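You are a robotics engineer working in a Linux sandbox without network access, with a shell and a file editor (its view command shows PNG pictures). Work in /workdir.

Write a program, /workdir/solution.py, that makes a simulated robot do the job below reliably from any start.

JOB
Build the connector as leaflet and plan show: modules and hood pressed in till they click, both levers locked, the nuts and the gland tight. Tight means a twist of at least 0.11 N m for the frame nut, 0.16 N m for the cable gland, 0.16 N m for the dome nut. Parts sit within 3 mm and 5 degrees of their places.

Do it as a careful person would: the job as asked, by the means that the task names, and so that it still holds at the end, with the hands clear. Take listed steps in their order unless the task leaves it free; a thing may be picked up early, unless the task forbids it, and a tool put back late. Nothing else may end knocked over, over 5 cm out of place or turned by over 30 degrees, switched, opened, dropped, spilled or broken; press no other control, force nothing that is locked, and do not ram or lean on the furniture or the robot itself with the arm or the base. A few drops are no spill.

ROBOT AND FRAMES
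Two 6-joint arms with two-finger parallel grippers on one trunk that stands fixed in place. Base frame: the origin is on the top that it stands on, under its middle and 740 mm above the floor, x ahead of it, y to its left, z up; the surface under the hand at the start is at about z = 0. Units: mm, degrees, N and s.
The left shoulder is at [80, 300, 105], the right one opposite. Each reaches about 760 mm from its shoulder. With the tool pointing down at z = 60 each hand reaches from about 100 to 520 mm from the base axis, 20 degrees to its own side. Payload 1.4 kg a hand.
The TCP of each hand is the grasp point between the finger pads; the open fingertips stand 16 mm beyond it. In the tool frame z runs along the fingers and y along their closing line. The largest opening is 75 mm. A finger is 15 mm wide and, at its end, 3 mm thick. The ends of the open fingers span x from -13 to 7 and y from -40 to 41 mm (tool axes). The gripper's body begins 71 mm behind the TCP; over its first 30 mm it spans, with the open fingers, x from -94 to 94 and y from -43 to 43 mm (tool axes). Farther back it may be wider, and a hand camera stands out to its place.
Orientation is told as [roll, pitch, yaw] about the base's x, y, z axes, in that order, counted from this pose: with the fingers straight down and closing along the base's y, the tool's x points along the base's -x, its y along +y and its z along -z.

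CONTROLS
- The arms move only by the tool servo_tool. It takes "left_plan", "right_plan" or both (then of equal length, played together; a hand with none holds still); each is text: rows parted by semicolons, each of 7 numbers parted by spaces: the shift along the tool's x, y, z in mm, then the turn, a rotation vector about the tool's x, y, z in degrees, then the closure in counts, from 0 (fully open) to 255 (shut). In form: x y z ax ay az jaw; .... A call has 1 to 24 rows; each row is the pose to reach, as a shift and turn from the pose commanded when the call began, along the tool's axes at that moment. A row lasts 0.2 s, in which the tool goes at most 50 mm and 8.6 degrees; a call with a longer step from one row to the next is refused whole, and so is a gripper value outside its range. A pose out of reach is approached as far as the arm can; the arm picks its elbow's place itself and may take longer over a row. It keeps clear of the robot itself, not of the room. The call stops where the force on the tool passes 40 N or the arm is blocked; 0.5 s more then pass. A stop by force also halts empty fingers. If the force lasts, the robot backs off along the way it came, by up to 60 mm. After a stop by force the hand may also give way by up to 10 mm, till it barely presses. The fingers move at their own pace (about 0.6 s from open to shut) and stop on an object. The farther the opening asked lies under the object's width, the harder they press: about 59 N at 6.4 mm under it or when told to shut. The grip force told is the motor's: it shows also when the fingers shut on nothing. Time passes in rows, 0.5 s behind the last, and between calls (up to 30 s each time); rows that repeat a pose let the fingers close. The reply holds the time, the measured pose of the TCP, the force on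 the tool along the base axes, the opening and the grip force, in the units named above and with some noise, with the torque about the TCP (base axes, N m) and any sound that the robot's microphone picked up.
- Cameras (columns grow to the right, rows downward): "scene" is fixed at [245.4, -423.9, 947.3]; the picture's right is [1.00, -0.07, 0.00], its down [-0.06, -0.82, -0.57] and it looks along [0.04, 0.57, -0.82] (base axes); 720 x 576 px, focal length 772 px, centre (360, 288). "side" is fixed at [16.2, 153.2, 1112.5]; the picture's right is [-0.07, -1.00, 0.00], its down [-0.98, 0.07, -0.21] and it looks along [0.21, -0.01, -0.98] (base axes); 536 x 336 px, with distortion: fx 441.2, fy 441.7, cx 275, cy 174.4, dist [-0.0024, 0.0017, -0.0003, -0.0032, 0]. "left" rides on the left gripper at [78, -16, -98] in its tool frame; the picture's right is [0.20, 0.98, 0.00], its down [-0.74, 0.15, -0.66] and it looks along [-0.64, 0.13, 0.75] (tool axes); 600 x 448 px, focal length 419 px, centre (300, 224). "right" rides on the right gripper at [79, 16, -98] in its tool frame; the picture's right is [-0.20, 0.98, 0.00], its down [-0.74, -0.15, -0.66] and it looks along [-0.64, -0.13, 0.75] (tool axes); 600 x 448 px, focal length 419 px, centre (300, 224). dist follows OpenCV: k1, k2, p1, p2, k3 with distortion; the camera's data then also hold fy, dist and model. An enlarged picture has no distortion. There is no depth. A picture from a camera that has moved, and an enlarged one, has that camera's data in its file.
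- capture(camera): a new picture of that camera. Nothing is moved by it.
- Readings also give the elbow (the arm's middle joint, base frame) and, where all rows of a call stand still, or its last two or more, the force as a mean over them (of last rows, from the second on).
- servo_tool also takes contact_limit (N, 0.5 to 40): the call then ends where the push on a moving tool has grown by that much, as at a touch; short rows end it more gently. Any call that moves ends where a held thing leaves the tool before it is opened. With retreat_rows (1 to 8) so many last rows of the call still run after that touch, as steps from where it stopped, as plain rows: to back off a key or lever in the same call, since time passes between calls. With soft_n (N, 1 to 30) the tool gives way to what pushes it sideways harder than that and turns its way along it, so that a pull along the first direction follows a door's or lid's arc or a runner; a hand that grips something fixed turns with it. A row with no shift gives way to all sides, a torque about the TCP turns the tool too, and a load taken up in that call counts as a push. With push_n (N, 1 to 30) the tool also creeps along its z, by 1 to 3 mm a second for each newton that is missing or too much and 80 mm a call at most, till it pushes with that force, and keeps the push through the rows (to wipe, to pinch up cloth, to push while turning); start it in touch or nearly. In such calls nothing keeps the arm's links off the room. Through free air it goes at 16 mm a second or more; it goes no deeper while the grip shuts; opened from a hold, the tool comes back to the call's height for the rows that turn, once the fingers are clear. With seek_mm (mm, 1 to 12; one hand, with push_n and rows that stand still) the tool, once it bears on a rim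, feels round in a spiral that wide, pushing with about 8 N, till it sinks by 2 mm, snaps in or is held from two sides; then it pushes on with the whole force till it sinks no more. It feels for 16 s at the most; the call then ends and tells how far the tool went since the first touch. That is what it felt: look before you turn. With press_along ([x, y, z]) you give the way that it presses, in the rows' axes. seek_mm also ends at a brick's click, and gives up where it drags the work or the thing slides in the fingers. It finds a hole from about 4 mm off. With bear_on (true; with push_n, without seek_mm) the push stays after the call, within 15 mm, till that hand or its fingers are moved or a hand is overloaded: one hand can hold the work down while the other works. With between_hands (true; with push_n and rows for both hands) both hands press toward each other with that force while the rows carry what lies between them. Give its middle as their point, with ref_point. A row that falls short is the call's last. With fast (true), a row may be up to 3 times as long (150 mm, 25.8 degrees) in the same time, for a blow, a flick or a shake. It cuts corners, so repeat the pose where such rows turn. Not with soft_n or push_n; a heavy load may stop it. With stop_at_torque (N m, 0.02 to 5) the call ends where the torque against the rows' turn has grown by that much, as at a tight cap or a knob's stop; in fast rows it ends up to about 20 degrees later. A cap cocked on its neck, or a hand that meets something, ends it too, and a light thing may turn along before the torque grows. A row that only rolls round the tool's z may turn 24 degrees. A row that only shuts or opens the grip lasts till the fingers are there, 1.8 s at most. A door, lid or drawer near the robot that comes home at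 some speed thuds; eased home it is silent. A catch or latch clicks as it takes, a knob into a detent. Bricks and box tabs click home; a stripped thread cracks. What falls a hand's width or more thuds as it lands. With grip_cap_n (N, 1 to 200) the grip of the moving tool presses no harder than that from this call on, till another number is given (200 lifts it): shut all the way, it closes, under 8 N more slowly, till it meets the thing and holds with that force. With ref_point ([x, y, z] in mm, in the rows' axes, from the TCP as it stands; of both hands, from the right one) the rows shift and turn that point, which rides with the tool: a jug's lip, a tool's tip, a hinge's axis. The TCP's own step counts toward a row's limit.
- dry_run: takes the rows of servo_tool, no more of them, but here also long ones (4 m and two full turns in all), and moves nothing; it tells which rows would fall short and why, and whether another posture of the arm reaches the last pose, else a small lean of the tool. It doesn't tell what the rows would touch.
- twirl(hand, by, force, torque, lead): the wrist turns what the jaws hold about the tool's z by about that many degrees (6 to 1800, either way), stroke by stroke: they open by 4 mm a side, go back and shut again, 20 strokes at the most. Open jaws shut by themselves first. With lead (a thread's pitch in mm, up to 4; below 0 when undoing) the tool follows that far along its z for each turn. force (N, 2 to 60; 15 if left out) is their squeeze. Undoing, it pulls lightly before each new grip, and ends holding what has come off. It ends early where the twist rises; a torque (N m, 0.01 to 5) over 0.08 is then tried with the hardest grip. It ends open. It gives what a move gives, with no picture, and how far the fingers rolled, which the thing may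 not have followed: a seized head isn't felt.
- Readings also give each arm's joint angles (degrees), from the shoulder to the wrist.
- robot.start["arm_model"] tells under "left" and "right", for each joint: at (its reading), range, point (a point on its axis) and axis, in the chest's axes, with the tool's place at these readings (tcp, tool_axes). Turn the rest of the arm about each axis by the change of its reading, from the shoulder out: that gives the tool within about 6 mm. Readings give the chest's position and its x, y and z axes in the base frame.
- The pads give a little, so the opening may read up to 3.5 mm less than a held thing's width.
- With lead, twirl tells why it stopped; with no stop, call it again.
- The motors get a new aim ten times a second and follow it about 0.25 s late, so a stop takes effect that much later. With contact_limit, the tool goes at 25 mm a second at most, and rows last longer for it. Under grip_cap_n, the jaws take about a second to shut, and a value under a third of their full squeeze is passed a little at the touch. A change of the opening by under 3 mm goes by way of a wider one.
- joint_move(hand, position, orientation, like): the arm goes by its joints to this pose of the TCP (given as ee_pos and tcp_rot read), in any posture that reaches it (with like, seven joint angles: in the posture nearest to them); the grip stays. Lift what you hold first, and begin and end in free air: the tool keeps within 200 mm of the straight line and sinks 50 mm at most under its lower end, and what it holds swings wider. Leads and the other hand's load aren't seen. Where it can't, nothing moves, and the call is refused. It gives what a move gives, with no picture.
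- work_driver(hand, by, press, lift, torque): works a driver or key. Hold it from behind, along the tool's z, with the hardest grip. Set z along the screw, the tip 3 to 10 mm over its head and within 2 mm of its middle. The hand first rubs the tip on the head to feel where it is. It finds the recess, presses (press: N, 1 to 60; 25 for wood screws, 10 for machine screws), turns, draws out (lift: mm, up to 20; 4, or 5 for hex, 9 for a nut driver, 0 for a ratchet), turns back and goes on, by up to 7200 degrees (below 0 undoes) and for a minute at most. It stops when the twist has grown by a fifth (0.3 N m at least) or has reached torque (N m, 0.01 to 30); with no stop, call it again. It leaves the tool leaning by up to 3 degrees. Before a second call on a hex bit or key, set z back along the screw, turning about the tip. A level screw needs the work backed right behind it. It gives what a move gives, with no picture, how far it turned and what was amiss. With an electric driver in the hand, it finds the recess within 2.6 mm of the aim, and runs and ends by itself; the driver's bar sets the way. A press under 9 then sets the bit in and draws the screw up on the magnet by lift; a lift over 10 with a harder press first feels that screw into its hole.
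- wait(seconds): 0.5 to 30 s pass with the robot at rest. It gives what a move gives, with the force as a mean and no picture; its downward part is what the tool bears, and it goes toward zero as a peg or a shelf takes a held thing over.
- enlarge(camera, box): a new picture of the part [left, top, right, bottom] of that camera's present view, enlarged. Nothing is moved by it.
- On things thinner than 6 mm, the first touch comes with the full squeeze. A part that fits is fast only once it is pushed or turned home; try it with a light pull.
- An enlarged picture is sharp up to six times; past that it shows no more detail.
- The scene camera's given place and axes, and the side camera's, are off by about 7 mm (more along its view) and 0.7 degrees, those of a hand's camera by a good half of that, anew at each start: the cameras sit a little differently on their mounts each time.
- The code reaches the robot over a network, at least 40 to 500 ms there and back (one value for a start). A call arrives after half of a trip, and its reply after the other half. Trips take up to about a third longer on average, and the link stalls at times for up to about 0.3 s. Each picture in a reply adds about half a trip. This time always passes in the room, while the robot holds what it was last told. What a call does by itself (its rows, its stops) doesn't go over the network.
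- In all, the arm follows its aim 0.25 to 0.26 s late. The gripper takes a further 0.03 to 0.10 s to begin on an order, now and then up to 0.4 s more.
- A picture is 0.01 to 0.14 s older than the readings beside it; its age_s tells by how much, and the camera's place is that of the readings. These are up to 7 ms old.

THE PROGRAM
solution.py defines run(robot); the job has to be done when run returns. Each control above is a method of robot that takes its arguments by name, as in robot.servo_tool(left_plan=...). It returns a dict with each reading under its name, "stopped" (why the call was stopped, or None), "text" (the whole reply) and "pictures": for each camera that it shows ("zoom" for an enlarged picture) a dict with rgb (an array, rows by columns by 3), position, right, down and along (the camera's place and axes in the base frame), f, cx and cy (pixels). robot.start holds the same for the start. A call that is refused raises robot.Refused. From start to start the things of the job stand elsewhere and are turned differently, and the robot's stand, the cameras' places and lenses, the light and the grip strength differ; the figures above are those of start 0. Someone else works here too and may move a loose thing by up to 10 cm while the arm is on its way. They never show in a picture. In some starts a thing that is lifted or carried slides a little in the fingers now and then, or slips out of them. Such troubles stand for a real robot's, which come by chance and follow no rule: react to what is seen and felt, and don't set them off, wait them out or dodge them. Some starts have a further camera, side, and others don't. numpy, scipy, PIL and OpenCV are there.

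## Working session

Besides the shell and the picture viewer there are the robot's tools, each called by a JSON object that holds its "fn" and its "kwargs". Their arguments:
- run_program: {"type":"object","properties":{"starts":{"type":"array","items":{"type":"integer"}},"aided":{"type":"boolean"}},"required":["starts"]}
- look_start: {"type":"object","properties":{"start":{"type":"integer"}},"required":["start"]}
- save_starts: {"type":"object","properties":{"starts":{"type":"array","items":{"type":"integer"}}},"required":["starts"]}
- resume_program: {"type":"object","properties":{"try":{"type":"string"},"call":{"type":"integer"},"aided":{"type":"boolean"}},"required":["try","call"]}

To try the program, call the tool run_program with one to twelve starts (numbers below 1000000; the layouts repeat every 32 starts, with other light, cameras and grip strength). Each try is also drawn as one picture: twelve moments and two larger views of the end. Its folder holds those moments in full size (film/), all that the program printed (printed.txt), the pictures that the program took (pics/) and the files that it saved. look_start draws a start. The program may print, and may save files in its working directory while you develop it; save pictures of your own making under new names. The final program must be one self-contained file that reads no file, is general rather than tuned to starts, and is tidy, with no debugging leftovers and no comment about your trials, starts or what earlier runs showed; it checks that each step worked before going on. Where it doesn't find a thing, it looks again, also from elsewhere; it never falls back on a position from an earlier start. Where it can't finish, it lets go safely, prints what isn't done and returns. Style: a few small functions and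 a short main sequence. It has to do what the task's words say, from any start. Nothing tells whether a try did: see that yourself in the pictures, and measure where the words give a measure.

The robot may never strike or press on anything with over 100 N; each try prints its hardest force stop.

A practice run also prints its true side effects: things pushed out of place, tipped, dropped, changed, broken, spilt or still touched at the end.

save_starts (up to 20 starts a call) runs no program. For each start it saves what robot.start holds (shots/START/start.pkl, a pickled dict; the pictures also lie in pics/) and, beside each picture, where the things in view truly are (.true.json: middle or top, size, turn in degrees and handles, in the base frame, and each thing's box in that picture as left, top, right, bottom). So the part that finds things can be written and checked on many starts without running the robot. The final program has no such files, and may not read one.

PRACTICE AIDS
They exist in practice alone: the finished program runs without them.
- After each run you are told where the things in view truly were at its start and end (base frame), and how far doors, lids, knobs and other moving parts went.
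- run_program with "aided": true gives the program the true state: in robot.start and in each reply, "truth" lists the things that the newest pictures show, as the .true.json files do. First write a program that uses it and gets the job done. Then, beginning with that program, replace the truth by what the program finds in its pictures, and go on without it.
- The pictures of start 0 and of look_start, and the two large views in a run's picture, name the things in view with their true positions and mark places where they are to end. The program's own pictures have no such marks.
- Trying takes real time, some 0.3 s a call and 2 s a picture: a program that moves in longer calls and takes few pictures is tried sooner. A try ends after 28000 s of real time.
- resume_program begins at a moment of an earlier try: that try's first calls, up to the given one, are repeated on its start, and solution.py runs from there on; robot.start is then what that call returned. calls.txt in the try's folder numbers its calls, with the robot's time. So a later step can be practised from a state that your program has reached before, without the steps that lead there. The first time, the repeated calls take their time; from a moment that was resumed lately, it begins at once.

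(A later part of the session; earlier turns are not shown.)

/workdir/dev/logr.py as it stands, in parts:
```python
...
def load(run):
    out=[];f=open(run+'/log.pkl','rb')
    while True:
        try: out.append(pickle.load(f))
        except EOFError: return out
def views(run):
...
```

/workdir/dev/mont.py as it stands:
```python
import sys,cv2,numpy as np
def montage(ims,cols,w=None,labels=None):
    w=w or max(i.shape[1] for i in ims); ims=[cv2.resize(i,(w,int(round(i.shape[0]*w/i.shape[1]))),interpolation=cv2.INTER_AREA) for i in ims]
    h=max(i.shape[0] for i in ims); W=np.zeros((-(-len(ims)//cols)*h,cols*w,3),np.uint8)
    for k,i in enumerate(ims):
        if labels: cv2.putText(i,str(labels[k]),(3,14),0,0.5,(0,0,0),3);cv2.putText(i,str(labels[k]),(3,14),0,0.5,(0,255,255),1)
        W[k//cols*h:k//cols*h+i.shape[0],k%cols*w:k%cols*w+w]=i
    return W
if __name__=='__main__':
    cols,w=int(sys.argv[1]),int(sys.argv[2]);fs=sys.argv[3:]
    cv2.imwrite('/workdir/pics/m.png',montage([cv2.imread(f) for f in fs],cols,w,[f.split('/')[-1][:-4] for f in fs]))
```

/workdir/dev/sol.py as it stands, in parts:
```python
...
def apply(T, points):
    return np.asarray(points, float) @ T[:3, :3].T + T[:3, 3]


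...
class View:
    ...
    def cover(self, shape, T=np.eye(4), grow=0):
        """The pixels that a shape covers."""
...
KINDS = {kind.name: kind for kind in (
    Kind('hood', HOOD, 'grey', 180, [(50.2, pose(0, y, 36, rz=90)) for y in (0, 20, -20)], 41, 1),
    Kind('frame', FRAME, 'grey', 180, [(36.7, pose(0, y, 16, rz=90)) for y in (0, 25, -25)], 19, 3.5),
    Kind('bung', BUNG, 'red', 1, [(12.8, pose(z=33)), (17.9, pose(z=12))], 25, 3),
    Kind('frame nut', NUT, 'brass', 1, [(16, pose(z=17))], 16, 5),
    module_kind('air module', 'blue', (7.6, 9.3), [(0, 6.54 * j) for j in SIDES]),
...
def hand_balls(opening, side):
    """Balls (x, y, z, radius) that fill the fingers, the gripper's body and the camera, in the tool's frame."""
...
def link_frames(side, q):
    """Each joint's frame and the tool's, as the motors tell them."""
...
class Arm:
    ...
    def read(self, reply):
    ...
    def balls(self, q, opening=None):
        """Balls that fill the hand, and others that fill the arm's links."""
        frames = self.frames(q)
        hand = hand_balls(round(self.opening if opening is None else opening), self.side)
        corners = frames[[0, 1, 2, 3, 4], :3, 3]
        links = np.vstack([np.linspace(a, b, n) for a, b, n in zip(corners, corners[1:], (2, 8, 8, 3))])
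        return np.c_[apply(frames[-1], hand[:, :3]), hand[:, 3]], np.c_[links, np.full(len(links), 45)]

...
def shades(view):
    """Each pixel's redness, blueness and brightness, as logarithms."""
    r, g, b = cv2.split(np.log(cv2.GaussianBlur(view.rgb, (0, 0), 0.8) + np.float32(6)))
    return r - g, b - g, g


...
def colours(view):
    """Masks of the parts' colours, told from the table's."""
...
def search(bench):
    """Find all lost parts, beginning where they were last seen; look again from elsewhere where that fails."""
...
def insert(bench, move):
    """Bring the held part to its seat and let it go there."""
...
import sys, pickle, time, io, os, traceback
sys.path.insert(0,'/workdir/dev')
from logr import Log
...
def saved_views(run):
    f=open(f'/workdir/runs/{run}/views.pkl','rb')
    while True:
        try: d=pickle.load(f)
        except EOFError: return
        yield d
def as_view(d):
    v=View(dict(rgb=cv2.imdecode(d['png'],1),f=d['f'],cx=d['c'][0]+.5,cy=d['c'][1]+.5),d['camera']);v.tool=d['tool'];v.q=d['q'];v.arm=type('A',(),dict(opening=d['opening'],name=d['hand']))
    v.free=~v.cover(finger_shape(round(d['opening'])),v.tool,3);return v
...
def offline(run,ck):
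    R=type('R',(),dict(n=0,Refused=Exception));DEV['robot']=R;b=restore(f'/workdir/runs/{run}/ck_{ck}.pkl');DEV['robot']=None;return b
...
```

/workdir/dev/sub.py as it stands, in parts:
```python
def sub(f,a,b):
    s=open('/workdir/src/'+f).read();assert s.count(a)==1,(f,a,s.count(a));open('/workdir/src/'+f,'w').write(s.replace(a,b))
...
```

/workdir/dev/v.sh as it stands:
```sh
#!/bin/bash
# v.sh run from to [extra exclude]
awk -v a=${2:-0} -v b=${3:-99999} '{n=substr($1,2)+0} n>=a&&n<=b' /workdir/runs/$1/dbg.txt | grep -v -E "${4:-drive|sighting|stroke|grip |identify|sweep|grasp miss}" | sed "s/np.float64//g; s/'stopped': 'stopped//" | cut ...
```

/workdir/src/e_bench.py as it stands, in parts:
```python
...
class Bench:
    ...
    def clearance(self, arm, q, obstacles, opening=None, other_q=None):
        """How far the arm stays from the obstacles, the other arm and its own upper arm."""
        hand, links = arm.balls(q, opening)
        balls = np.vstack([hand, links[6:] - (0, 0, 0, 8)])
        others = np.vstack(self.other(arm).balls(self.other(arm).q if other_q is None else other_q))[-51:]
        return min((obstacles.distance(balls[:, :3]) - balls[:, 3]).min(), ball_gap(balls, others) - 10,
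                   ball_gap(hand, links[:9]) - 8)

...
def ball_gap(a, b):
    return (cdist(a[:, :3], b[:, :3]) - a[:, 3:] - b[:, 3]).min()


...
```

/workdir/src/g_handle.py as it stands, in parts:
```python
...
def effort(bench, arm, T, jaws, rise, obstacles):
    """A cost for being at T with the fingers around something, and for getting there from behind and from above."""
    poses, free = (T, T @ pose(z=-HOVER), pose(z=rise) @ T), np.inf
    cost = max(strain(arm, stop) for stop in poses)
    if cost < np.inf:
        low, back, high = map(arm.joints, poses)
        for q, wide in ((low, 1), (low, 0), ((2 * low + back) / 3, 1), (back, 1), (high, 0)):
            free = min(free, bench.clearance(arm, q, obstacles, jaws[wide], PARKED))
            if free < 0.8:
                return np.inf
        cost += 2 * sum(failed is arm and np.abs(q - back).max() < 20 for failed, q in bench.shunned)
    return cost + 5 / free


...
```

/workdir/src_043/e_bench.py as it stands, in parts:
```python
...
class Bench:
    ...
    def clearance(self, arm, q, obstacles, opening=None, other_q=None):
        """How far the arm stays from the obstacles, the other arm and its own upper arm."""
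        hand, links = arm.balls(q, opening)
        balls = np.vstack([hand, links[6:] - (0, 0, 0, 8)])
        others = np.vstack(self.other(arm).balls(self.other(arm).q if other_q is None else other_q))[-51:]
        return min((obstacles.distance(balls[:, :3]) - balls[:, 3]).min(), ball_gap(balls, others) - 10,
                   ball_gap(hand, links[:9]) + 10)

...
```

{"fn": "run_program", "kwargs": {"starts": [5], "aided": true}}

```text
start 5: the program ran to its end; ended at 50 s after 333 calls; force stops 0; side effects: none; picture: runs/044_start5/film.png
truly, at the start (base frame, mm): module frame middle [410.0, 402.0, 11.0], turned -175.0 degrees; sealing bung middle [407.0, -292.0, 20.0], turned 56.0 degrees; frame nut middle [217.0, 235.0, 13.0], turned 15.0 degrees; frame nut middle [464.0, 283.0, 13.0], turned 128.0 degrees; power module middle [406.0, -139.0, 18.0], turned -97.0 degrees; air module middle [187.0, -228.0, 18.0], turned 148.0 degrees; signal module middle [342.0, -315.0, 18.0], turned -99.0 degrees; signal module middle [404.0, 37.0, 18.0], turned 159.0 degrees; air module middle [434.0, -370.0, 18.0], turned 22.0 degrees; power module middle [133.0, -47.0, 18.0], turned -11.0 degrees; connector hood middle [335.0, 212.0, 33.0], turned -159.0 degrees; cable gland middle [390.0, -26.0, 16.0], turned 84.0 degrees; dome nut middle [357.0, -215.0, 11.0], turned -93.0 degrees; module plan middle [567.0, -249.0, 89.0], turned -93.0 degrees; module holder middle [263.0, -265.0, 9.0], turned -90.0 degrees; right locking lever middle [283.0, -99.0, 41.0], turned to 35.0 degrees (shut 0.0, open 35.0)
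truly, at the end (base frame, mm): module frame middle [410.0, 402.0, 11.0], turned -175.0 degrees; sealing bung middle [407.0, -292.0, 20.0], turned 56.0 degrees; frame nut middle [217.0, 235.0, 13.0], turned 15.0 degrees; frame nut middle [464.0, 283.0, 13.0], turned 128.0 degrees; power module middle [406.0, -139.0, 18.0], turned -97.0 degrees; air module middle [187.0, -228.0, 18.0], turned 148.0 degrees; signal module middle [342.0, -315.0, 18.0], turned -99.0 degrees; signal module middle [404.0, 37.0, 18.0], turned 159.0 degrees; air module middle [434.0, -370.0, 18.0], turned 22.0 degrees; power module middle [133.0, -47.0, 18.0], turned -11.0 degrees; connector hood middle [335.0, 212.0, 33.0], turned -159.0 degrees; cable gland middle [390.0, -26.0, 16.0], turned 84.0 degrees; dome nut middle [357.0, -215.0, 11.0], turned -93.0 degrees; module holder middle [263.0, -265.0, 9.0], turned -90.0 degrees; right locking lever middle [283.0, -99.0, 41.0], turned to 35.0 degrees (shut 0.0, open 35.0); left locking lever middle [283.0, 79.0, 41.0], turned to 35.0 degrees (shut 0.0, open 35.0)
truly, parts that move: right locking lever turns from 0 (shut) to 35 (open) degrees: 35 at the start, 35 to 35 on the way, 35 at the end; left locking lever turns from 0 (shut) to 35 (open) degrees: 35 at the start, 35 to 35 on the way, 35 at the end
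drive 1 {} [398.3 -297.0 120.3] [0.50 1.00 -0.90] 40.80 {}
drive 3 {} [346.1 -298.4 225.5] [-1.00 1.60 -3.00] 40.80 {}
drive 2 {} [322.2 -300.0 182.6] [3.60 1.50 2.70] 40.80 {}
330 0
right hand would fall short: row 15, 20, 21, 22, 23, 24 (row 15: the arm would meet the robot's body; short by 7.0 mm and 0.0 degrees; another posture of the arm reaches the last pose)
right hand would fall short: row 17, 18, 19, 20, 21, 22, 23, 24 (row 17: the arm would meet the robot's body; short by 109.0 mm and 74.0 degrees; another posture of the arm reaches the last pose)
```

```bash
cd /workdir && cat > /tmp/f.py <<'E'
import sys,re;sys.path.insert(0,'/workdir/dev')
from sol import *
from scipy.optimize import minimize
D=pickle.load(open('/workdir/runs/044_start5/dry.pkl','rb'));Q=[];Y=[]
for rows,txt in D:
    m=re.search(r'fall short: row ([\d, ]+)',txt);short=set(int(x) for x in m[1].replace(',',' ').split()) if m else set()
    for i,q in enumerate(rows):
        if i+1 not in short:
            if i%8 in(2,3,4,5,6): Q.append(q);Y.append(0)
        elif i%8 in range(1,7) and i not in short and (i+1!=min(short) or 'body' in txt): Q.append(q);Y.append(1)
Q=np.array(Q);Y=np.array(Y);print(len(Y),Y.sum())
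F=np.array([link_frames(-1,q) for q in Q]);pickle.dump((Q,Y,F),open('/tmp/dry.pkl','wb'))
hand=hand_balls(41,-1);G=[];W=[]
for fr in F:
    c=fr[[0,1,2,3,4],:3,3];links=np.vstack([np.linspace(a,b,n) for a,b,n in zip(c,c[1:],(2,8,8,3))])
    d=cdist(apply(fr[-1],hand[:,:3]),links[:9])-hand[:,3:]-45;i,j=np.unravel_index(d.argmin(),d.shape);G.append(d.min());W.append(('cam' if hand[i,2]==-104 else 'body' if hand[i,3] else 'fin')+str(j))
G=np.array(G);W=np.array(W)
for w in sorted(set(W)):
    s=W==w
    if s.sum()>15: print(w,'free n',(s&(Y==0)).sum(),np.percentile(G[s&(Y==0)],[0,2,10]).round() if (s&(Y==0)).any() else '','blocked n',(s&(Y==1)).sum(),np.percentile(G[s&(Y==1)],[10,50,90,98,100]).round() if (s&(Y==1)).any() else '')
E
python3 /tmp/f.py
```

```text
3893 365
body1 free n 567 [-10.  -5.   1.] blocked n 53 [-14.  -7.   2.  16.  20.]
cam1 free n 603 [-10.  -6.   1.] blocked n 82 [-15.  -5.  -0.   8.  13.]
cam3 free n 416 [-17.  -9.  -2.] blocked n 37 [-20. -10.  -6.  -2.   0.]
cam4 free n 334 [-19. -12.  -4.] blocked n 18 [-22. -15.  -7.  10.  16.]
cam5 free n 307 [-16. -12.  -4.] blocked n 8 [-24. -20. -10.   1.   4.]
fin0 free n 19 [-2. -1.  2.] blocked n 11 [-10.  -7.   9.  11.  11.]
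fin1 free n 1124 [-8. -5.  1.] blocked n 143 [-12.  -4.   6.  20.  23.]
fin3 free n 137 [-9. -5.  2.] blocked n 12 [-11.  -6.   0.   8.  10.]
```

```bash
cd /workdir && cat > /tmp/f2.py <<'E'
import sys,re;sys.path.insert(0,'/workdir/dev')
from sol import *
from scipy.optimize import minimize
Q,Y,F=pickle.load(open('/tmp/dry.pkl','rb'));hand=hand_balls(41,-1)
fin=hand[hand[:,3]==0];fin=fin[ConvexHull(fin[:,:3]).vertices];body=hand[(hand[:,3]==14)&(hand[:,2]==-84)][[0,3,4,7,8,11,12,15,16,19,20,21,22,23]]
M1=np.linalg.inv(F[:,1])@F[:,-1];M0=np.linalg.inv(F[:,0])@F[:,-1]
def loc(M,P): return np.einsum('nij,kj->nki',M[:,:3,:3],P)+M[:,None,:3,3]
def boxd(P,c,h,r): 
    d=np.abs(P-c)-np.abs(h);return norm(np.maximum(d,0),axis=2)+np.minimum(d.max(2),0)-r
def model(p):
    cam=np.array([[*p[0:3],p[3]],[*p[4:7],p[7]]]);H=np.vstack([fin+(0,0,0,p[8]),body+(0,0,0,p[9]),cam])
    a=boxd(loc(M1,H[:,:3]),np.array([p[10],0,130]),np.array([p[11],p[12],130]),20)
    s=boxd(loc(M0,H[:,:3]),np.array([p[13],0,p[14]-100]),np.array([p[15],p[16],100]),p[17])
    return (np.minimum(a,s)-H[:,3]).min(1)
p0=np.array([80,16,-104,25,50,16,-104,14,0,0, 0,15,15, 15,41,5,5,40.])
def loss(p): g=model(p);return (np.logaddexp(0,-g[Y==0]/1.5).clip(0,4).sum()+3*np.logaddexp(0,g[Y==1]/1.5).clip(0,4).sum())+((p-p0)**2).sum()/400
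r=minimize(loss,p0,method='L-BFGS-B',options=dict(maxiter=80,eps=.05));p=r.x;g=model(p);print(p.round(1),r.fun)
print('free',np.percentile(g[Y==0],[0,.5,1,2,5]).round(1),'blocked',np.percentile(g[Y==1],[50,80,90,95,98,100]).round(1))
for i in np.flatnonzero((Y==1)&(g>4))[:25]: print(Q[i].round(),F[i,-1,:3,3].round(),g[i].round())
E
time python3 /tmp/f2.py
```

```text
[  63.8   15.8 -120.6   27.6   50.    15.9 -104.    13.9   -7.6    5.4    9.3   24.3    1.    37.9   55.7   -2.3   12.9   17.5] 1442.0258026646482
free [-16.4 -10.   -8.   -5.2  -1. ] blocked [-3.6  1.1  6.7 13.2 20.  28.4]
[ -3.   7. 146.  70.  68.  71.] [ 125. -203.   29.] 5.0
[ 32. -49. 131.  86. 104.  69.] [ 135. -253.  127.] 13.0
[ 20. -56. 162.  53.  62.  57.] [ 120. -159.   47.] 5.0
[ 37.   5. 142.  68.  69.  96.] [  85. -153.   19.] 15.0
[ 12. -59. 172.  33.  70.  80.] [ 195. -171.   19.] 27.0
[ 17.  11. 139.  67.  63.  23.] [ 111. -190.   35.] 19.0
[ -7. -65. 166.  48.  85.  89.] [ 220. -264.   24.] 9.0
[ 37. -34. 138.  83.  71. -95.] [ 128. -233.   77.] 5.0
[  1. -61. 165.  36.  88.  29.] [ 226. -268.   24.] 11.0
[ 39. -23. 130.  83.  87.  24.] [ 108. -226.  105.] 15.0
[ 32.   4. 140.  71.  73.  79.] [  96. -173.   31.] 25.0
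[ 22. -68. 167.  49. 111. -66.] [ 213. -342.   32.] 4.0
[ -1.  14. 146.  65. 114. -44.] [ 110. -397.   22.] 13.0
[ 31. -24. 154.  58.  57.  81.] [  86. -135.   48.] 16.0
[ 35.   1. 138.  80.  77.  58.] [  73. -200.   62.] 14.0
[ 31. -22. 156.  45.  59.  30.] [  96. -156.   18.] 13.0
[  8. -42. 138.  85. 101. -75.] [ 147. -362.  106.] 7.0
[ 22.   4. 138.  72.  63.  34.] [ 104. -177.   60.] 24.0
[ 26. -12. 143.  70.  72.  58.] [ 105. -182.   51.] 17.0
[ 38. -33. 129.  85.  85. -33.] [ 132. -255.  120.] 12.0
[ -2. -31. 129.  86.  91. -33.] [ 139. -331.  119.] 10.0
[ 23.  18. 137.  68.  68.  14.] [  99. -204.   24.] 20.0
[ 16.  -6. 143.  71.  80.  74.] [ 121. -207.   32.] 11.0
[ 18.  18. 145.  67.  57.  79.] [  99. -154.   25.] 5.0
[ 14. -69. 169.  44.  59. -83.] [ 203. -215.   17.] 13.0
real	2m3.759s
user	2m1.754s
sys	0m10.083s
```

```bash
cd /workdir && python3 - <<'E'
import sys;sys.path.insert(0,'dev')
from sub import *
sub('e_bench.py','ball_gap(hand, links[:9]) - 8)','ball_gap(hand, links[:9]) + 10)')
sub('g_handle.py',"""        cost += 2 * sum(failed""","""        hand, links = arm.balls(low, jaws[1])
        cost += max(0, 12 - ball_gap(hand, links[:9])) / 3  # the robot may refuse to fold an arm so far
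        cost += 3 * sum(failed""")
E
python3 build.py dev/m_full.py; (python3 dev/t_plan.py "range(0,32,2)" > /tmp/a.txt &  python3 dev/t_plan.py "range(1,32,2)" > /tmp/b.txt; wait); cat /tmp/a.txt /tmp/b.txt | sort -n
```

```text
1938 lines
0 0 pe:l1/54>l9/9 12s
1 0 pe:r9/9>r9/9 11s
2 0 se:r9/9>l se:r>l18/18 12s
3 0 ft:l>r_r26 pe:r36/54>r9/9 15s
4 0 se:l>l36/54>l36/36>l9/9 14s
5 0  11s
6 0 se:r45/45>l9/9 14s
7 0 hd:l>r18/18 13s
8 0 pe:l45/45>r9/9 20s
9 0 se:r>l pe:r27/27>l 14s
10 0 hd:l18/18>l 14s
11 0 pe:r>l45/45>r 17s
12 0 se:ls ae:lw35>l45/45>l 15s
13 0 pe:lw14>l9/9 13s
14 0 se:l27/27w14>l9/9 19s
15 0 se:[bung]r27/27>r54/54w14>r27/27w14>r9/9 se:r36/54>r9/9 ae:r36/36>r9/9 18s
16 0 se:r>l9/9 17s
17 0 pe:l18/18w14>l18/18 21s
18 0 ft:l36/36>l_l26 16s
19 0 ae:r>l 12s
20 0 pe:l45/45>l se:l27/27w14>l9/9 se:r27/27w14>l9/9 pe:l>l36/54>l9/9 19s
21 0 bg:r>l18/18 dt:r>l18/18_l26 15s
22 0 bg:r>r18/18 12s
23 0  11s
24 0  12s
25 0 ae:r27/27>r18/18 12s
26 0 hd:l>l18/18 14s
27 0  9s
28 0 se:r>l9/9 pe:r>l9/9 dt:r>l18/18_l26 15s
29 0 se:r>r9/9 13s
30 0 se:r45/45>r pe:r36/36>r18/18 10s
31 0 se:lw14>l9/9 ae:l45/45>l9/9 12s
```

{"fn": "run_program", "kwargs": {"starts": [72,76,79,95,84,69], "aided": true}}

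```text
start 72: the program ran to its end; ended at 130 s after 69 calls; force stops 0; side effects: none; picture: runs/045_start72/film.png
truly, at the start (base frame, mm): module frame middle [176.0, 148.0, 11.0], turned -82.0 degrees; sealing bung middle [156.0, -54.0, 20.0], turned -72.0 degrees; frame nut middle [217.0, 319.0, 13.0], turned 39.0 degrees; frame nut middle [246.0, 208.0, 13.0], turned -80.0 degrees; power module middle [242.0, -18.0, 26.0], turned -28.0 degrees; air module middle [116.0, -190.0, 18.0], turned 0.0 degrees; signal module middle [329.0, -235.0, 18.0], turned -84.0 degrees; signal module middle [188.0, -169.0, 18.0], turned -85.0 degrees; air module middle [487.0, -428.0, 18.0], turned 18.0 degrees; power module middle [162.0, 11.0, 18.0], turned 44.0 degrees; connector hood middle [366.0, 153.0, 33.0], turned 117.0 degrees; cable gland middle [376.0, -22.0, 16.0], turned -58.0 degrees; dome nut middle [87.0, -100.0, 11.0], turned -106.0 degrees; module holder middle [263.0, -265.0, 9.0], turned -90.0 degrees; leaflet middle [588.0, 204.0, 133.0], turned -92.0 degrees; right locking lever middle [283.0, -99.0, 41.0], turned to 35.0 degrees (shut 0.0, open 35.0)
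truly, at the end (base frame, mm): module frame middle [176.0, 148.0, 11.0], turned -82.0 degrees; sealing bung middle [156.0, -54.0, 20.0], turned -72.0 degrees; frame nut middle [217.0, 319.0, 13.0], turned 39.0 degrees; frame nut middle [246.0, 208.0, 13.0], turned -80.0 degrees; power module middle [242.0, -18.0, 26.0], turned -28.0 degrees; air module middle [116.0, -190.0, 18.0], turned 0.0 degrees; signal module middle [329.0, -235.0, 18.0], turned -84.0 degrees; signal module middle [188.0, -169.0, 18.0], turned -85.0 degrees; air module middle [487.0, -428.0, 18.0], turned 18.0 degrees; power module middle [162.0, 11.0, 18.0], turned 44.0 degrees; connector hood middle [366.0, 153.0, 33.0], turned 117.0 degrees; cable gland middle [376.0, -22.0, 16.0], turned -58.0 degrees; dome nut middle [87.0, -100.0, 11.0], turned -106.0 degrees
truly, parts that move: right locking lever turns from 0 (shut) to 35 (open) degrees: 35 at the start, 35 to 35 on the way, 35 at the end; left locking lever turns from 0 (shut) to 35 (open) degrees: 35 at the start, 35 to 35 on the way, 35 at the end
Not done, as the leaflet was not found: the whole job.
calls 69 clock 130.1 cpu 21

start 76: the program ran to its end; ended at 2011 s after 1044 calls; force stops 0; side effects: none; picture: runs/045_start76/film.png
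truly, at the start (base frame, mm): module frame middle [101.0, 582.0, 11.0], turned 166.0 degrees; sealing bung middle [412.0, 315.0, 20.0], turned 22.0 degrees; frame nut middle [294.0, 634.0, 13.0], turned 36.0 degrees; frame nut middle [193.0, 407.0, 13.0], turned -52.0 degrees; power module middle [360.0, 117.0, 18.0], turned -89.0 degrees; air module middle [204.0, 327.0, 7.0], turned -11.0 degrees; signal module middle [284.0, -111.0, 18.0], turned 152.0 degrees; signal module middle [104.0, -4.0, 18.0], turned -113.0 degrees; air module middle [191.0, 46.0, 18.0], turned -129.0 degrees; power module middle [191.0, 168.0, 18.0], turned -17.0 degrees; connector hood middle [335.0, 512.0, 33.0], turned -16.0 degrees; cable gland middle [426.0, 157.0, 16.0], turned -79.0 degrees; dome nut middle [182.0, -59.0, 11.0], turned 127.0 degrees; left locking lever middle [283.0, 379.0, 41.0], turned to 35.0 degrees (shut 0.0, open 35.0); right locking lever middle [283.0, 201.0, 41.0], turned to 35.0 degrees (shut 0.0, open 35.0); leaflet middle [609.0, 467.0, 133.0], turned -85.0 degrees
truly, at the end (base frame, mm): module frame middle [283.0, 290.0, 67.0], turned -90.0 degrees; sealing bung middle [283.0, 290.0, 145.0], turned -39.0 degrees; frame nut middle [283.0, 226.0, 83.0], turned -91.0 degrees; frame nut middle [283.0, 354.0, 83.0], turned -167.0 degrees; air module middle [283.0, 265.0, 78.0], turned -90.0 degrees; signal module middle [283.0, 282.0, 78.0], turned 90.0 degrees; signal module middle [283.0, 299.0, 78.0], turned -90.0 degrees; air module middle [283.0, 316.0, 78.0], turned -90.0 degrees; power module middle [283.0, 333.0, 78.0], turned 90.0 degrees; connector hood middle [283.0, 290.0, 91.0], turned -90.0 degrees; cable gland middle [283.0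, 290.0, 131.0], turned 0.0 degrees; dome nut middle [283.0, 290.0, 146.0], turned -145.0 degrees
truly, parts that move: left locking lever turns from 0 (shut) to 35 (open) degrees: 35 at the start, 0 to 35 on the way, 0 at the end; right locking lever turns from 0 (shut) to 35 (open) degrees: 35 at the start, 0.3 to 35 on the way, 0.3 at the end
The connector is built.
calls 1044 clock 2010.3 cpu 121

start 79: the program ran to its end; ended at 2123 s after 1364 calls; force stops 0; side effects: none; picture: runs/045_start79/film.png
truly, at the start (base frame, mm): module frame middle [110.0, -125.0, 11.0], turned 173.0 degrees; sealing bung middle [594.0, -306.0, 20.0], turned 111.0 degrees; frame nut middle [-2.0, -95.0, 13.0], turned -16.0 degrees; frame nut middle [182.0, 7.0, 13.0], turned -175.0 degrees; power module middle [351.0, -404.0, 18.0], turned -20.0 degrees; air module middle [594.0, -363.0, 18.0], turned -134.0 degrees; signal module middle [704.0, -379.0, 18.0], turned 58.0 degrees; signal module middle [241.0, -236.0, 7.0], turned -75.0 degrees; air module middle [556.0, -329.0, 18.0], turned -114.0 degrees; power module middle [323.0, -356.0, 18.0], turned -125.0 degrees; connector hood middle [344.0, -62.0, 33.0], turned -24.0 degrees; cable gland middle [309.0, -444.0, 16.0], turned -164.0 degrees; dome nut middle [312.0, -538.0, 11.0], turned 11.0 degrees; leaflet middle [484.0, 77.0, 133.0], turned -44.0 degrees; module holder middle [515.0, -426.0, 9.0], turned -45.0 degrees; right locking lever middle [411.0, -294.0, 41.0], turned to 35.0 degrees (shut 0.0, open 35.0)
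truly, at the end (base frame, mm): module frame middle [348.0, -231.0, 67.0], turned 135.0 degrees; sealing bung middle [147.0, 38.0, 20.0], turned -174.0 degrees; frame nut middle [394.0, -276.0, 83.0], turned -10.0 degrees; frame nut middle [304.0, -186.0, 83.0], turned 87.0 degrees; power module middle [351.0, -404.0, 18.0], turned -20.0 degrees; air module middle [332.0, -214.0, 93.0], turned 135.0 degrees; signal module middle [354.0, -237.0, 78.0], turned -45.0 degrees; signal module middle [343.0, -225.0, 78.0], turned 135.0 degrees; air module middle [366.0, -249.0, 78.0], turned 135.0 degrees; power module middle [378.0, -261.0, 78.0], turned 135.0 degrees; connector hood middle [344.0, -62.0, 33.0], turned -24.0 degrees; cable gland middle [309.0, -444.0, 16.0], turned -164.0 degrees; dome nut middle [312.0, -538.0, 11.0], turned 11.0 degrees
truly, parts that move: right locking lever turns from 0 (shut) to 35 (open) degrees: 35 at the start, 35 to 35 on the way, 35 at the end; left locking lever turns from 0 (shut) to 35 (open) degrees: 35 at the start, 35 to 35 on the way, 35 at the end
Trouble: the signal module has shifted in the fingers
Trouble: the signal module was missed
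Trouble: the signal module is not where it was
Trouble: the air module is not where it was
Trouble: the air module cannot be got at
Trouble: the air module is not where it was
Trouble: the air module does not click in
Trouble: the air module is not in its place
Trouble: the air module was not found
Trouble: the air module was not found
Not done, as the air module was not found: module B, module A, hood, left lever, right lever, gland, bung, dome nut.
calls 1364 clock 2122.6 cpu 209

start 95: the program ran to its end; ended at 1072 s after 667 calls; force stops 0; side effects: none; picture: runs/045_start95/film.png
truly, at the start (base frame, mm): module frame middle [160.0, 89.0, 11.0], turned 94.0 degrees; sealing bung middle [444.0, -4.0, 20.0], turned 53.0 degrees; frame nut middle [409.0, 456.0, 13.0], turned 154.0 degrees; frame nut middle [423.0, 170.0, 13.0], turned -155.0 degrees; power module middle [335.0, -61.0, 18.0], turned 145.0 degrees; air module middle [256.0, -336.0, 18.0], turned 168.0 degrees; signal module middle [117.0, -145.0, 18.0], turned -42.0 degrees; signal module middle [328.0, 116.0, 26.0], turned -92.0 degrees; air module middle [190.0, -14.0, 7.0], turned 125.0 degrees; power module middle [379.0, 188.0, 18.0], turned 111.0 degrees; connector hood middle [373.0, 291.0, 33.0], turned 175.0 degrees; cable gland middle [385.0, 107.0, 16.0], turned -57.0 degrees; dome nut middle [388.0, -308.0, 11.0], turned -97.0 degrees; left locking lever middle [283.0, 179.0, 41.0], turned to 35.0 degrees (shut 0.0, open 35.0); leaflet middle [587.0, 245.0, 133.0], turned -91.0 degrees; module holder middle [263.0, -165.0, 9.0], turned -90.0 degrees
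truly, at the end (base frame, mm): module frame middle [283.0, 90.0, 67.0], turned 90.0 degrees; sealing bung middle [444.0, -4.0, 20.0], turned 53.0 degrees; frame nut middle [283.0, 27.0, 83.0], turned 28.0 degrees; frame nut middle [283.0, 154.0, 83.0], turned 126.0 degrees; power module middle [335.0, -61.0, 18.0], turned 145.0 degrees; air module middle [283.0, 116.0, 78.0], turned -90.0 degrees; signal module middle [283.0, 82.0, 78.0], turned -90.0 degrees; signal module middle [283.0, 99.0, 78.0], turned 90.0 degrees; air module middle [108.0, -192.0, 16.0], turned -1.0 degrees; power module middle [283.0, 133.0, 78.0], turned 90.0 degrees; connector hood middle [373.0, 291.0, 33.0], turned 175.0 degrees; cable gland middle [385.0, 107.0, 16.0], turned -57.0 degrees; dome nut middle [388.0, -308.0, 11.0], turned -97.0 degrees; right locking lever middle [283.0, 1.0, 41.0], turned to 35.0 degrees (shut 0.0, open 35.0); module holder middle [263.0, -165.0, 9.0], turned -90.0 degrees; left locking lever middle [283.0, 179.0, 41.0], turned to 35.0 degrees (shut 0.0, open 35.0)
truly, parts that move: left locking lever turns from 0 (shut) to 35 (open) degrees: 35 at the start, 35 to 35 on the way, 35 at the end; right locking lever turns from 0 (shut) to 35 (open) degrees: 35 at the start, 35 to 35 on the way, 35 at the end
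Trouble: no free way for the right arm
Trouble: no free way for the right arm
Trouble: no free way for the right arm
Trouble: no free way for the right arm
Trouble: no free way for the right arm
Trouble: no free way for the right arm
Trouble: no free way for the right arm
Not done, as no free way for the right arm: module E, module F, hood, left lever, right lever, gland, bung, dome nut.
Trouble: no free way for the right arm
calls 667 clock 1071.5 cpu 94

start 84: the program ran to its end; ended at 1709 s after 1084 calls; force stops 0; side effects: none; picture: runs/045_start84/film.png
truly, at the start (base frame, mm): module frame middle [394.0, 138.0, 11.0], turned 123.0 degrees; sealing bung middle [406.0, -63.0, 20.0], turned 48.0 degrees; frame nut middle [420.0, 282.0, 13.0], turned -6.0 degrees; frame nut middle [220.0, 390.0, 13.0], turned 57.0 degrees; power module middle [362.0, -5.0, 7.0], turned 146.0 degrees; air module middle [310.0, -376.0, 18.0], turned -21.0 degrees; signal module middle [232.0, -360.0, 18.0], turned -10.0 degrees; signal module middle [197.0, -227.0, 18.0], turned 22.0 degrees; air module middle [310.0, -325.0, 18.0], turned -147.0 degrees; power module middle [200.0, 65.0, 7.0], turned 142.0 degrees; connector hood middle [292.0, 279.0, 33.0], turned 13.0 degrees; cable gland middle [407.0, -1.0, 16.0], turned -117.0 degrees; dome nut middle [114.0, -37.0, 11.0], turned -81.0 degrees; left locking lever middle [283.0, 179.0, 41.0], turned to 35.0 degrees (shut 0.0, open 35.0); leaflet middle [609.0, 246.0, 133.0], turned -87.0 degrees; module plan middle [552.0, -156.0, 89.0], turned -85.0 degrees
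truly, at the end (base frame, mm): module frame middle [283.0, 90.0, 67.0], turned 90.0 degrees; sealing bung middle [283.0, 90.0, 145.0], turned 48.0 degrees; frame nut middle [283.0, 154.0, 83.0], turned -122.0 degrees; frame nut middle [283.0, 27.0, 83.0], turned -35.0 degrees; power module middle [283.0, 47.0, 78.0], turned 90.0 degrees; air module middle [283.0, 64.0, 78.0], turned 90.0 degrees; signal module middle [283.0, 81.0, 78.0], turned 90.0 degrees; signal module middle [283.0, 98.0, 78.0], turned -90.0 degrees; air module middle [283.0, 115.0, 78.0], turned -90.0 degrees; power module middle [283.0, 132.0, 78.0], turned -90.0 degrees; connector hood middle [283.0, 90.0, 91.0], turned -90.0 degrees; cable gland middle [283.0, 90.0, 131.0], turned -58.0 degrees; dome nut middle [283.0, 90.0, 146.0], turned -25.0 degrees
truly, parts that move: left locking lever turns from 0 (shut) to 35 (open) degrees: 35 at the start, -0 to 35 on the way, -0 at the end; right locking lever turns from 0 (shut) to 35 (open) degrees: 35 at the start, 0 to 35 on the way, 0 at the end
The connector is built.
calls 1084 clock 1708.7 cpu 109

start 69: the program ran to its end; ended at 633 s after 362 calls; force stops 1, the hardest at 47 N; side effects: conn nut is still touched; picture: runs/045_start69/film.png
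truly, at the start (base frame, mm): module frame middle [410.0, 402.0, 11.0], turned -175.0 degrees; sealing bung middle [407.0, -292.0, 20.0], turned 56.0 degrees; frame nut middle [217.0, 235.0, 13.0], turned 15.0 degrees; frame nut middle [464.0, 283.0, 13.0], turned 128.0 degrees; power module middle [406.0, -139.0, 18.0], turned -97.0 degrees; air module middle [187.0, -228.0, 18.0], turned 148.0 degrees; signal module middle [342.0, -315.0, 18.0], turned -99.0 degrees; signal module middle [404.0, 37.0, 18.0], turned 159.0 degrees; air module middle [434.0, -370.0, 18.0], turned 22.0 degrees; power module middle [133.0, -47.0, 18.0], turned -11.0 degrees; connector hood middle [335.0, 212.0, 33.0], turned -159.0 degrees; cable gland middle [390.0, -26.0, 16.0], turned 84.0 degrees; dome nut middle [357.0, -215.0, 11.0], turned -93.0 degrees; module holder middle [263.0, -265.0, 9.0], turned -90.0 degrees; module plan middle [567.0, -249.0, 89.0], turned -93.0 degrees; right locking lever middle [283.0, -99.0, 41.0], turned to 35.0 degrees (shut 0.0, open 35.0)
truly, at the end (base frame, mm): module frame middle [283.0, -10.0, 67.0], turned 90.0 degrees; sealing bung middle [407.0, -292.0, 20.0], turned 56.0 degrees; frame nut middle [283.0, 54.0, 83.0], turned -125.0 degrees; frame nut middle [464.0, 283.0, 13.0], turned 128.0 degrees; power module middle [406.0, -139.0, 18.0], turned -97.0 degrees; signal module middle [342.0, -315.0, 18.0], turned -99.0 degrees; signal module middle [404.0, 37.0, 18.0], turned 159.0 degrees; air module middle [434.0, -370.0, 18.0], turned 22.0 degrees; power module middle [133.0, -47.0, 18.0], turned -11.0 degrees; connector hood middle [335.0, 212.0, 33.0], turned -159.0 degrees; cable gland middle [390.0, -26.0, 16.0], turned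 84.0 degrees; dome nut middle [357.0, -215.0, 11.0], turned -93.0 degrees; left locking lever middle [283.0, 79.0, 41.0], turned to 35.0 degrees (shut 0.0, open 35.0); right locking lever middle [283.0, -99.0, 41.0], turned to 35.0 degrees (shut 0.0, open 35.0); leaflet middle [603.0, 119.0, 133.0], turned -90.0 degrees; module holder middle [263.0, -265.0, 9.0], turned -90.0 degrees
truly, parts that move: right locking lever turns from 0 (shut) to 35 (open) degrees: 35 at the start, 35 to 35 on the way, 35 at the end; left locking lever turns from 0 (shut) to 35 (open) degrees: 35 at the start, 35 to 35 on the way, 35 at the end
Trouble: the frame nut is not in its place
Trouble: the frame nut is not in its place
Trouble: no free way for the right arm
Trouble: no free way for the right arm
Trouble: no free way for the right arm
Trouble: no free way for the right arm
Trouble: no free way for the right arm
Not done, as no free way for the right arm: frame nut 1, frame nut 2, frame nut 1, frame nut 2, module F, module E, module D, module C, module B, module A, hood, left lever, right lever, gland, bung, dome nut.
Trouble: no free way for the right arm
Trouble: the right arm was stopped on its way
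calls 362 clock 632.5 cpu 79
```

```bash
cd /workdir; dev/v.sh 045_start69 140 9999 'drive [0-9]+ \{\}|sighting|stroke|grip |sweep|stop_at_torque' | cut -c1-170 | head -60; grep -E "calibrated|mount" runs/045_start69/dbg.txt
```

```text
#144 lower 13.17 14.71 [0.19 0.20 14.7 -0.13 -0.10 -0.11] [1.50 -0.90 -1.10]
#145 lower 7.33 8.40 [-0.18 -0.74 8.40 -0.14 -0.10 -0.11] [1.30 -1.20 0.90]
#146 lower 1.50 2.46 [0.91 0.22 2.46 -0.22 -0.30 -0.08] [0.60 0.20 -0.60]
#149 work 0.57 [1.95 1.58 -0.32 0.12 -0.15 0.28]
#149 seated frame 0.80 [0.35 0.21 0.66 0.30 0.18 0.06]
#149 CHECKPOINT 01 clock 278.60 cpu 63.08
#149 move frame nut True frame nut left (16, 26) 9.21 9.00 [287.6 52.4 75.0]
#152 part frame nut 0.67 [-0.41 1.18 0.39 -0.91 0.44 0.46]
#159 grasp miss [-0.11 0.76 0.43 -0.25 0.04 -0.16] [1.40 -1.50 0.10]
#160 gripped 14.80 16 [0.06 0.81 0.13 -0.13 0.24 -0.06] [-2.10 0.30 1.30]
#163 load frame nut 0.73 [-0.29 -0.03 -0.07 -0.61 0.37 0.00] 14.80
#163 work 0.46 [1.03 0.65 -0.22 -0.08 -0.74 0.21]
#167 load frame nut 0.67 [0.11 0.08 -0.06 0.17 -0.22 -0.00] 14.80
#167 work 0.44 [0.41 0.83 -0.62 0.24 0.56 -0.03]
#173 lower 9.50 9.91 [0.63 0.03 9.91 -0.11 -0.01 -0.07] [3.70 -2.10 1.20]
#174 lower 3.00 2.91 [0.33 1.61 2.91 0.14 -0.21 0.04] [1.70 -1.80 -0.80]
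#177 work 0.47 [1.74 1.03 -0.40 0.01 -0.77 0.37]
#177 seated frame nut 0.24 [-0.04 0.00 -0.34 0.01 0.02 -0.06]
#177 TROUBLE the frame nut is not in its place
#180 identify ['frame nut'] [287.6 52.4 82.5] -> 0.80 frame nut 1.00 [290.6 50.5 72.7]
#180 move frame nut True frame nut left (16, 26) 26.64 27.00 [287.6 52.4 75.0]
#183 part frame nut 0.72 [0.12 1.65 1.12 -0.32 0.38 0.40]
#188 grasp miss [0.00 -0.05 0.29 0.02 -0.07 0.02] [0.60 -0.20 1.70]
#189 gripped 14.70 16 [0.30 -1.31 0.92 0.26 0.09 -0.35] [2.10 -1.40 2.40]
#192 load frame nut 0.63 [0.43 -0.18 0.49 -0.07 0.11 -0.01] 14.70
#192 work 0.45 [0.66 -0.76 0.40 -0.02 0.49 -0.12]
#195 load frame nut 0.60 [-0.27 0.31 0.14 0.10 0.07 0.01] 14.70
#195 work 0.41 [0.02 0.88 0.58 0.22 0.55 0.36]
#200 lower 9.50 10.99 [0.31 -0.35 11.0 -0.09 -0.17 0.05] [0.80 0.10 1.40]
#201 lower 3.00 5.17 [1.51 -1.06 5.17 -0.49 -0.65 0.04] [1.30 -0.80 1.00]
#204 work 0.41 [1.41 1.00 0.95 0.07 -0.09 0.62]
#204 seated frame nut 0.63 [0.90 0.63 5.02 -0.35 0.72 -0.49]
#204 arc left 26
#207 work 0.40 [0.11 1.74 0.73 0.41 0.51 0.65]
#207 seated frame nut 0.61 [0.44 0.12 4.65 0.01 0.34 1.29]
#301 screwed 6.21 True
#306 work 0.40 [1.52 0.82 0.47 -0.15 -0.76 0.44]
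#306 seated frame nut 0.16 [0.06 0.10 1.31 -0.13 0.15 -0.08]
#306 TROUBLE the frame nut is not in its place
#309 identify ['frame nut'] [287.6 52.4 82.5] -> 0.72 frame nut 1.00 [290.3 52.5 69.4]
#309 move frame nut True frame nut right (16, 26) 18.17 18.00 [287.6 52.4 75.0]
#313 part frame nut 0.71 [-2.10 1.62 -0.24 -0.04 -1.27 0.53]
#321 grasp miss [0.41 -0.18 -0.40 -0.41 -0.07 0.04] [2.40 3.80 0.90]
#322 gripped 14.70 16 [-0.37 0.84 0.86 -0.28 -0.17 -0.15] [-4.10 -5.30 0.50]
#329 TROUBLE no free way for the right arm
#335 TROUBLE no free way for the right arm
#341 TROUBLE no free way for the right arm
#347 TROUBLE no free way for the right arm
#353 TROUBLE no free way for the right arm
#7 mount left [0.91 0.86 0.89] [7.45 -2.15 2.59 0.31 0.09 0.31]
#15 mount right [0.89 0.89 0.74] [-5.01 -4.47 8.26 -0.25 -0.36 -0.14]
#41 calibrated right 12 [-0.08 0.06 -4.70 -0.71 -0.99 -0.00 -0.00 0.09 -0.30 0.69 -2.75 1.80] [275.1 -0.90 0.00]
#62 calibrated left 14 [-1.09 2.52 4.18 0.05 -0.32 -0.19 1.19 1.00 -0.26 -2.89 1.48 -2.52] [286.3 -11.2 0.00]
#295 drive 24 {'stop_at_torque': 0.28} [283.9 58.8 103.1] [1.90 -1.90 1.20] 14.50 {'stopped': 'stopped in row 5 (left hand): the torque grew by the amount asked; the commanded pose is now the measured one'}
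#297 drive 24 {'stop_at_torque': 0.28} [283.9 58.9 103.0] [-0.20 -1.10 -0.30] 14.50 {'stopped': 'stopped in row 3 (left hand): the torque grew by the amount asked; the commanded pose is now the measured one'}
#299 drive 24 {'stop_at_torque': 0.28} [283.9 58.9 103.1] [1.60 -0.70 -0.10] 14.50 {'stopped': 'stopped in row 3 (left hand): the torque grew by the amount asked; the commanded pose is now the measured one'}
```

```bash
cd /workdir && R=runs/045_start69; python3 dev/mont.py 3 520 $R/s0177_seated.jpg $R/s0204_seated.jpg $R/s0306_seated.jpg $R/s0177_work.jpg $R/s0207_seated.jpg $R/s0306_work.jpg
```

```text
(no output)
```

View /workdir/pics/m.png

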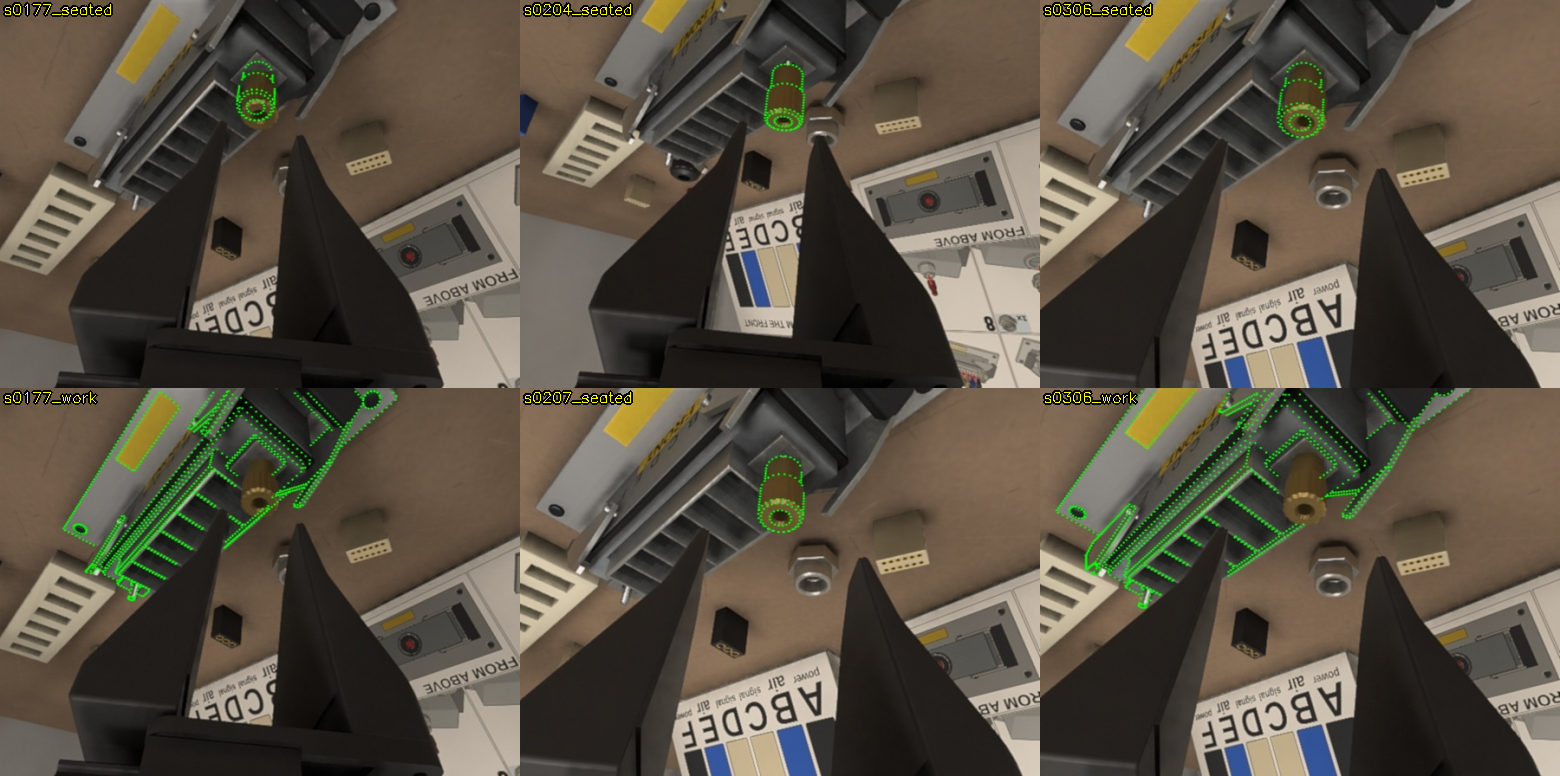

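```bash
cd /workdir && cat > dev/t_seat.py <<'E'
"""factors of the likeness in all saved part/load/seated views"""
import sys,re,glob;sys.path.insert(0,'/workdir/dev')
from sol import *
from multiprocessing import Pool
cv2.setNumThreads(1)
def one(run):
    try: txt=open(f'/workdir/runs/{run}/dbg.txt').read();b=offline(run,'00')
    except Exception: return []
    L={(int(m[1]),m[2]):(m[3],float(m[4])) for m in re.finditer(r'#(\d+) (part|load|seated) ([a-z ]+?) (\d\S+)',txt)};out=[]
    for d in saved_views(run):
        if (d['n'],d['name']) not in L: continue
        k,s=L[d['n'],d['name']];K=KINDS[k];v=as_view(d);v.arm=[a for a in b.arms if a.name==d['hand']][0];T=d['poses'][0]
        shown=v.cover(K.shape,T,1)&v.free
        if not shown.any(): continue
        u,w,l=shades(v);core=v.cover(K.shape,T)&v.free
        out.append((run,d['n'],d['name'],k,s,colours(v)[K.colour][shown].mean(),np.median(u[core])-v.arm.table[0],np.median(w[core])-v.arm.table[1]))
    return out
if __name__=='__main__':
    runs=[p.split('/')[-2] for p in sorted(glob.glob('/workdir/runs/04[1-9]*/views.pkl')+glob.glob('/workdir/runs/0[5-9]*/views.pkl'))]
    R=sum(Pool(2).map(one,runs,1),[]);pickle.dump(R,open('/tmp/seat.pkl','wb'))
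    for w in('part','load','seated'):
        for k in KINDS:
            S=[r for r in R if r[2]==w and r[3]==k];s=np.array([r[4:6] for r in S]);e=s[:,0]/np.minimum(1,.2+s[:,1]/.6)
            print(w,k,len(S),'score',np.sort(s[:,0])[:4],'colour',np.sort(s[:,1])[:4],'%.2f'%np.median(s[:,1]),'edges',np.sort(e)[:4])
    for r in R:
        if r[0]=='045_start69' and 'nut' in r[3]: print('%s %d %s %s %.2f col %.2f u %.2f v %.2f'%r)
E
python3 dev/t_seat.py
```

```text
part hood 9 score [0.56 0.56 0.62 0.67] colour [0.91 0.94 0.95 0.95] 0.95 edges [0.56 0.56 0.62 0.67]
part frame 24 score [0.47 0.6  0.71 0.73] colour [0.81 0.91 0.92 0.96] 0.97 edges [0.47 0.6  0.71 0.73]
part bung 10 score [0.59 0.64 0.72 0.74] colour [0.93 0.94 0.94 0.94] 0.96 edges [0.59 0.64 0.72 0.74]
part frame nut 48 score [0.36 0.46 0.47 0.5 ] colour [0.86 0.89 0.9  0.9 ] 0.92 edges [0.36 0.46 0.47 0.5 ]
part air module 40 score [0.28 0.3  0.41 0.5 ] colour [0.61 0.71 0.73 0.78] 0.87 edges [0.28 0.3  0.41 0.5 ]
part signal module 48 score [0.29 0.37 0.37 0.39] colour [0.29 0.51 0.64 0.79] 0.91 edges [0.29 0.37 0.39 0.55]
part power module 31 score [0.57 0.59 0.67 0.79] colour [0.68 0.78 0.79 0.81] 0.84 edges [0.57 0.59 0.67 0.79]
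part dome nut 8 score [0.01 0.56 0.63 0.7 ] colour [0.04 0.95 0.96 0.96] 0.96 edges [0.04 0.56 0.63 0.7 ]
part gland 7 score [0.57 0.68 0.7  0.74] colour [0.5  0.51 0.55 0.55] 0.55 edges [0.57 0.68 0.7  0.74]
load hood 16 score [0.29 0.31 0.32 0.34] colour [0.92 0.95 0.96 0.96] 0.98 edges [0.29 0.31 0.32 0.34]
load frame 46 score [0.29 0.35 0.38 0.4 ] colour [0.92 0.94 0.94 0.96] 0.99 edges [0.29 0.35 0.38 0.4 ]
load bung 16 score [0.68 0.69 0.71 0.72] colour [0.9  0.92 0.92 0.93] 0.93 edges [0.68 0.69 0.71 0.72]
load frame nut 104 score [0.5  0.51 0.52 0.53] colour [0.74 0.77 0.86 0.87] 0.91 edges [0.5  0.51 0.52 0.53]
load air module 57 score [0.55 0.57 0.6  0.63] colour [0.66 0.7  0.72 0.76] 0.86 edges [0.55 0.57 0.6  0.63]
load signal module 60 score [0.36 0.44 0.46 0.48] colour [0.31 0.78 0.79 0.79] 0.90 edges [0.36 0.44 0.46 0.48]
load power module 53 score [0.65 0.69 0.69 0.7 ] colour [0.62 0.63 0.69 0.72] 0.89 edges [0.65 0.69 0.69 0.7 ]
load dome nut 14 score [0.58 0.58 0.67 0.68] colour [0.96 0.96 0.96 0.96] 0.97 edges [0.58 0.58 0.67 0.68]
load gland 14 score [0.52 0.53 0.57 0.59] colour [0.24 0.27 0.3  0.32] 0.42 edges [0.59 0.61 0.62 0.68]
seated hood 14 score [0.44 0.46 0.47 0.47] colour [0.94 0.95 0.97 0.97] 0.98 edges [0.44 0.46 0.47 0.47]
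seated frame 19 score [0.31 0.47 0.58 0.59] colour [0.99 0.99 1.   1.  ] 1.00 edges [0.31 0.47 0.58 0.59]
seated bung 7 score [0.52 0.6  0.66 0.67] colour [0.55 0.56 0.59 0.6 ] 0.60 edges [0.52 0.6  0.66 0.67]
seated frame nut 145 score [0.16 0.24 0.31 0.55] colour [0.15 0.66 0.66 0.67] 0.78 edges [0.16 0.24 0.31 0.55]
seated air module 80 score [0.21 0.35 0.38 0.38] colour [0.35 0.45 0.46 0.47] 0.63 edges [0.22 0.35 0.38 0.38]
seated signal module 58 score [0.42 0.42 0.43 0.44] colour [0.52 0.52 0.53 0.54] 0.79 edges [0.42 0.42 0.43 0.44]
seated power module 53 score [0.31 0.38 0.41 0.41] colour [0.23 0.52 0.53 0.53] 0.75 edges [0.38 0.41 0.41 0.41]
seated dome nut 21 score [0.54 0.54 0.6  0.62] colour [0.8  0.81 0.81 0.82] 0.83 edges [0.54 0.54 0.6  0.62]
seated gland 21 score [0.5  0.5  0.54 0.58] colour [0.27 0.29 0.31 0.33] 0.61 edges [0.6  0.61 0.61 0.62]
045_start69 152 part frame nut 0.67 col 0.93 u 0.12 v -0.38
045_start69 163 load frame nut 0.73 col 0.92 u 0.12 v -0.44
045_start69 167 load frame nut 0.67 col 0.91 u 0.08 v -0.41
045_start69 177 seated frame nut 0.24 col 0.67 u 0.03 v -0.32
045_start69 183 part frame nut 0.72 col 0.90 u 0.07 v -0.37
045_start69 192 load frame nut 0.63 col 0.93 u 0.11 v -0.44
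045_start69 195 load frame nut 0.60 col 0.93 u 0.11 v -0.43
045_start69 204 seated frame nut 0.63 col 0.79 u 0.06 v -0.36
045_start69 207 seated frame nut 0.61 col 0.79 u 0.03 v -0.33
045_start69 306 seated frame nut 0.16 col 0.77 u 0.03 v -0.33
045_start69 313 part frame nut 0.71 col 0.89 u 0.03 v -0.33
```

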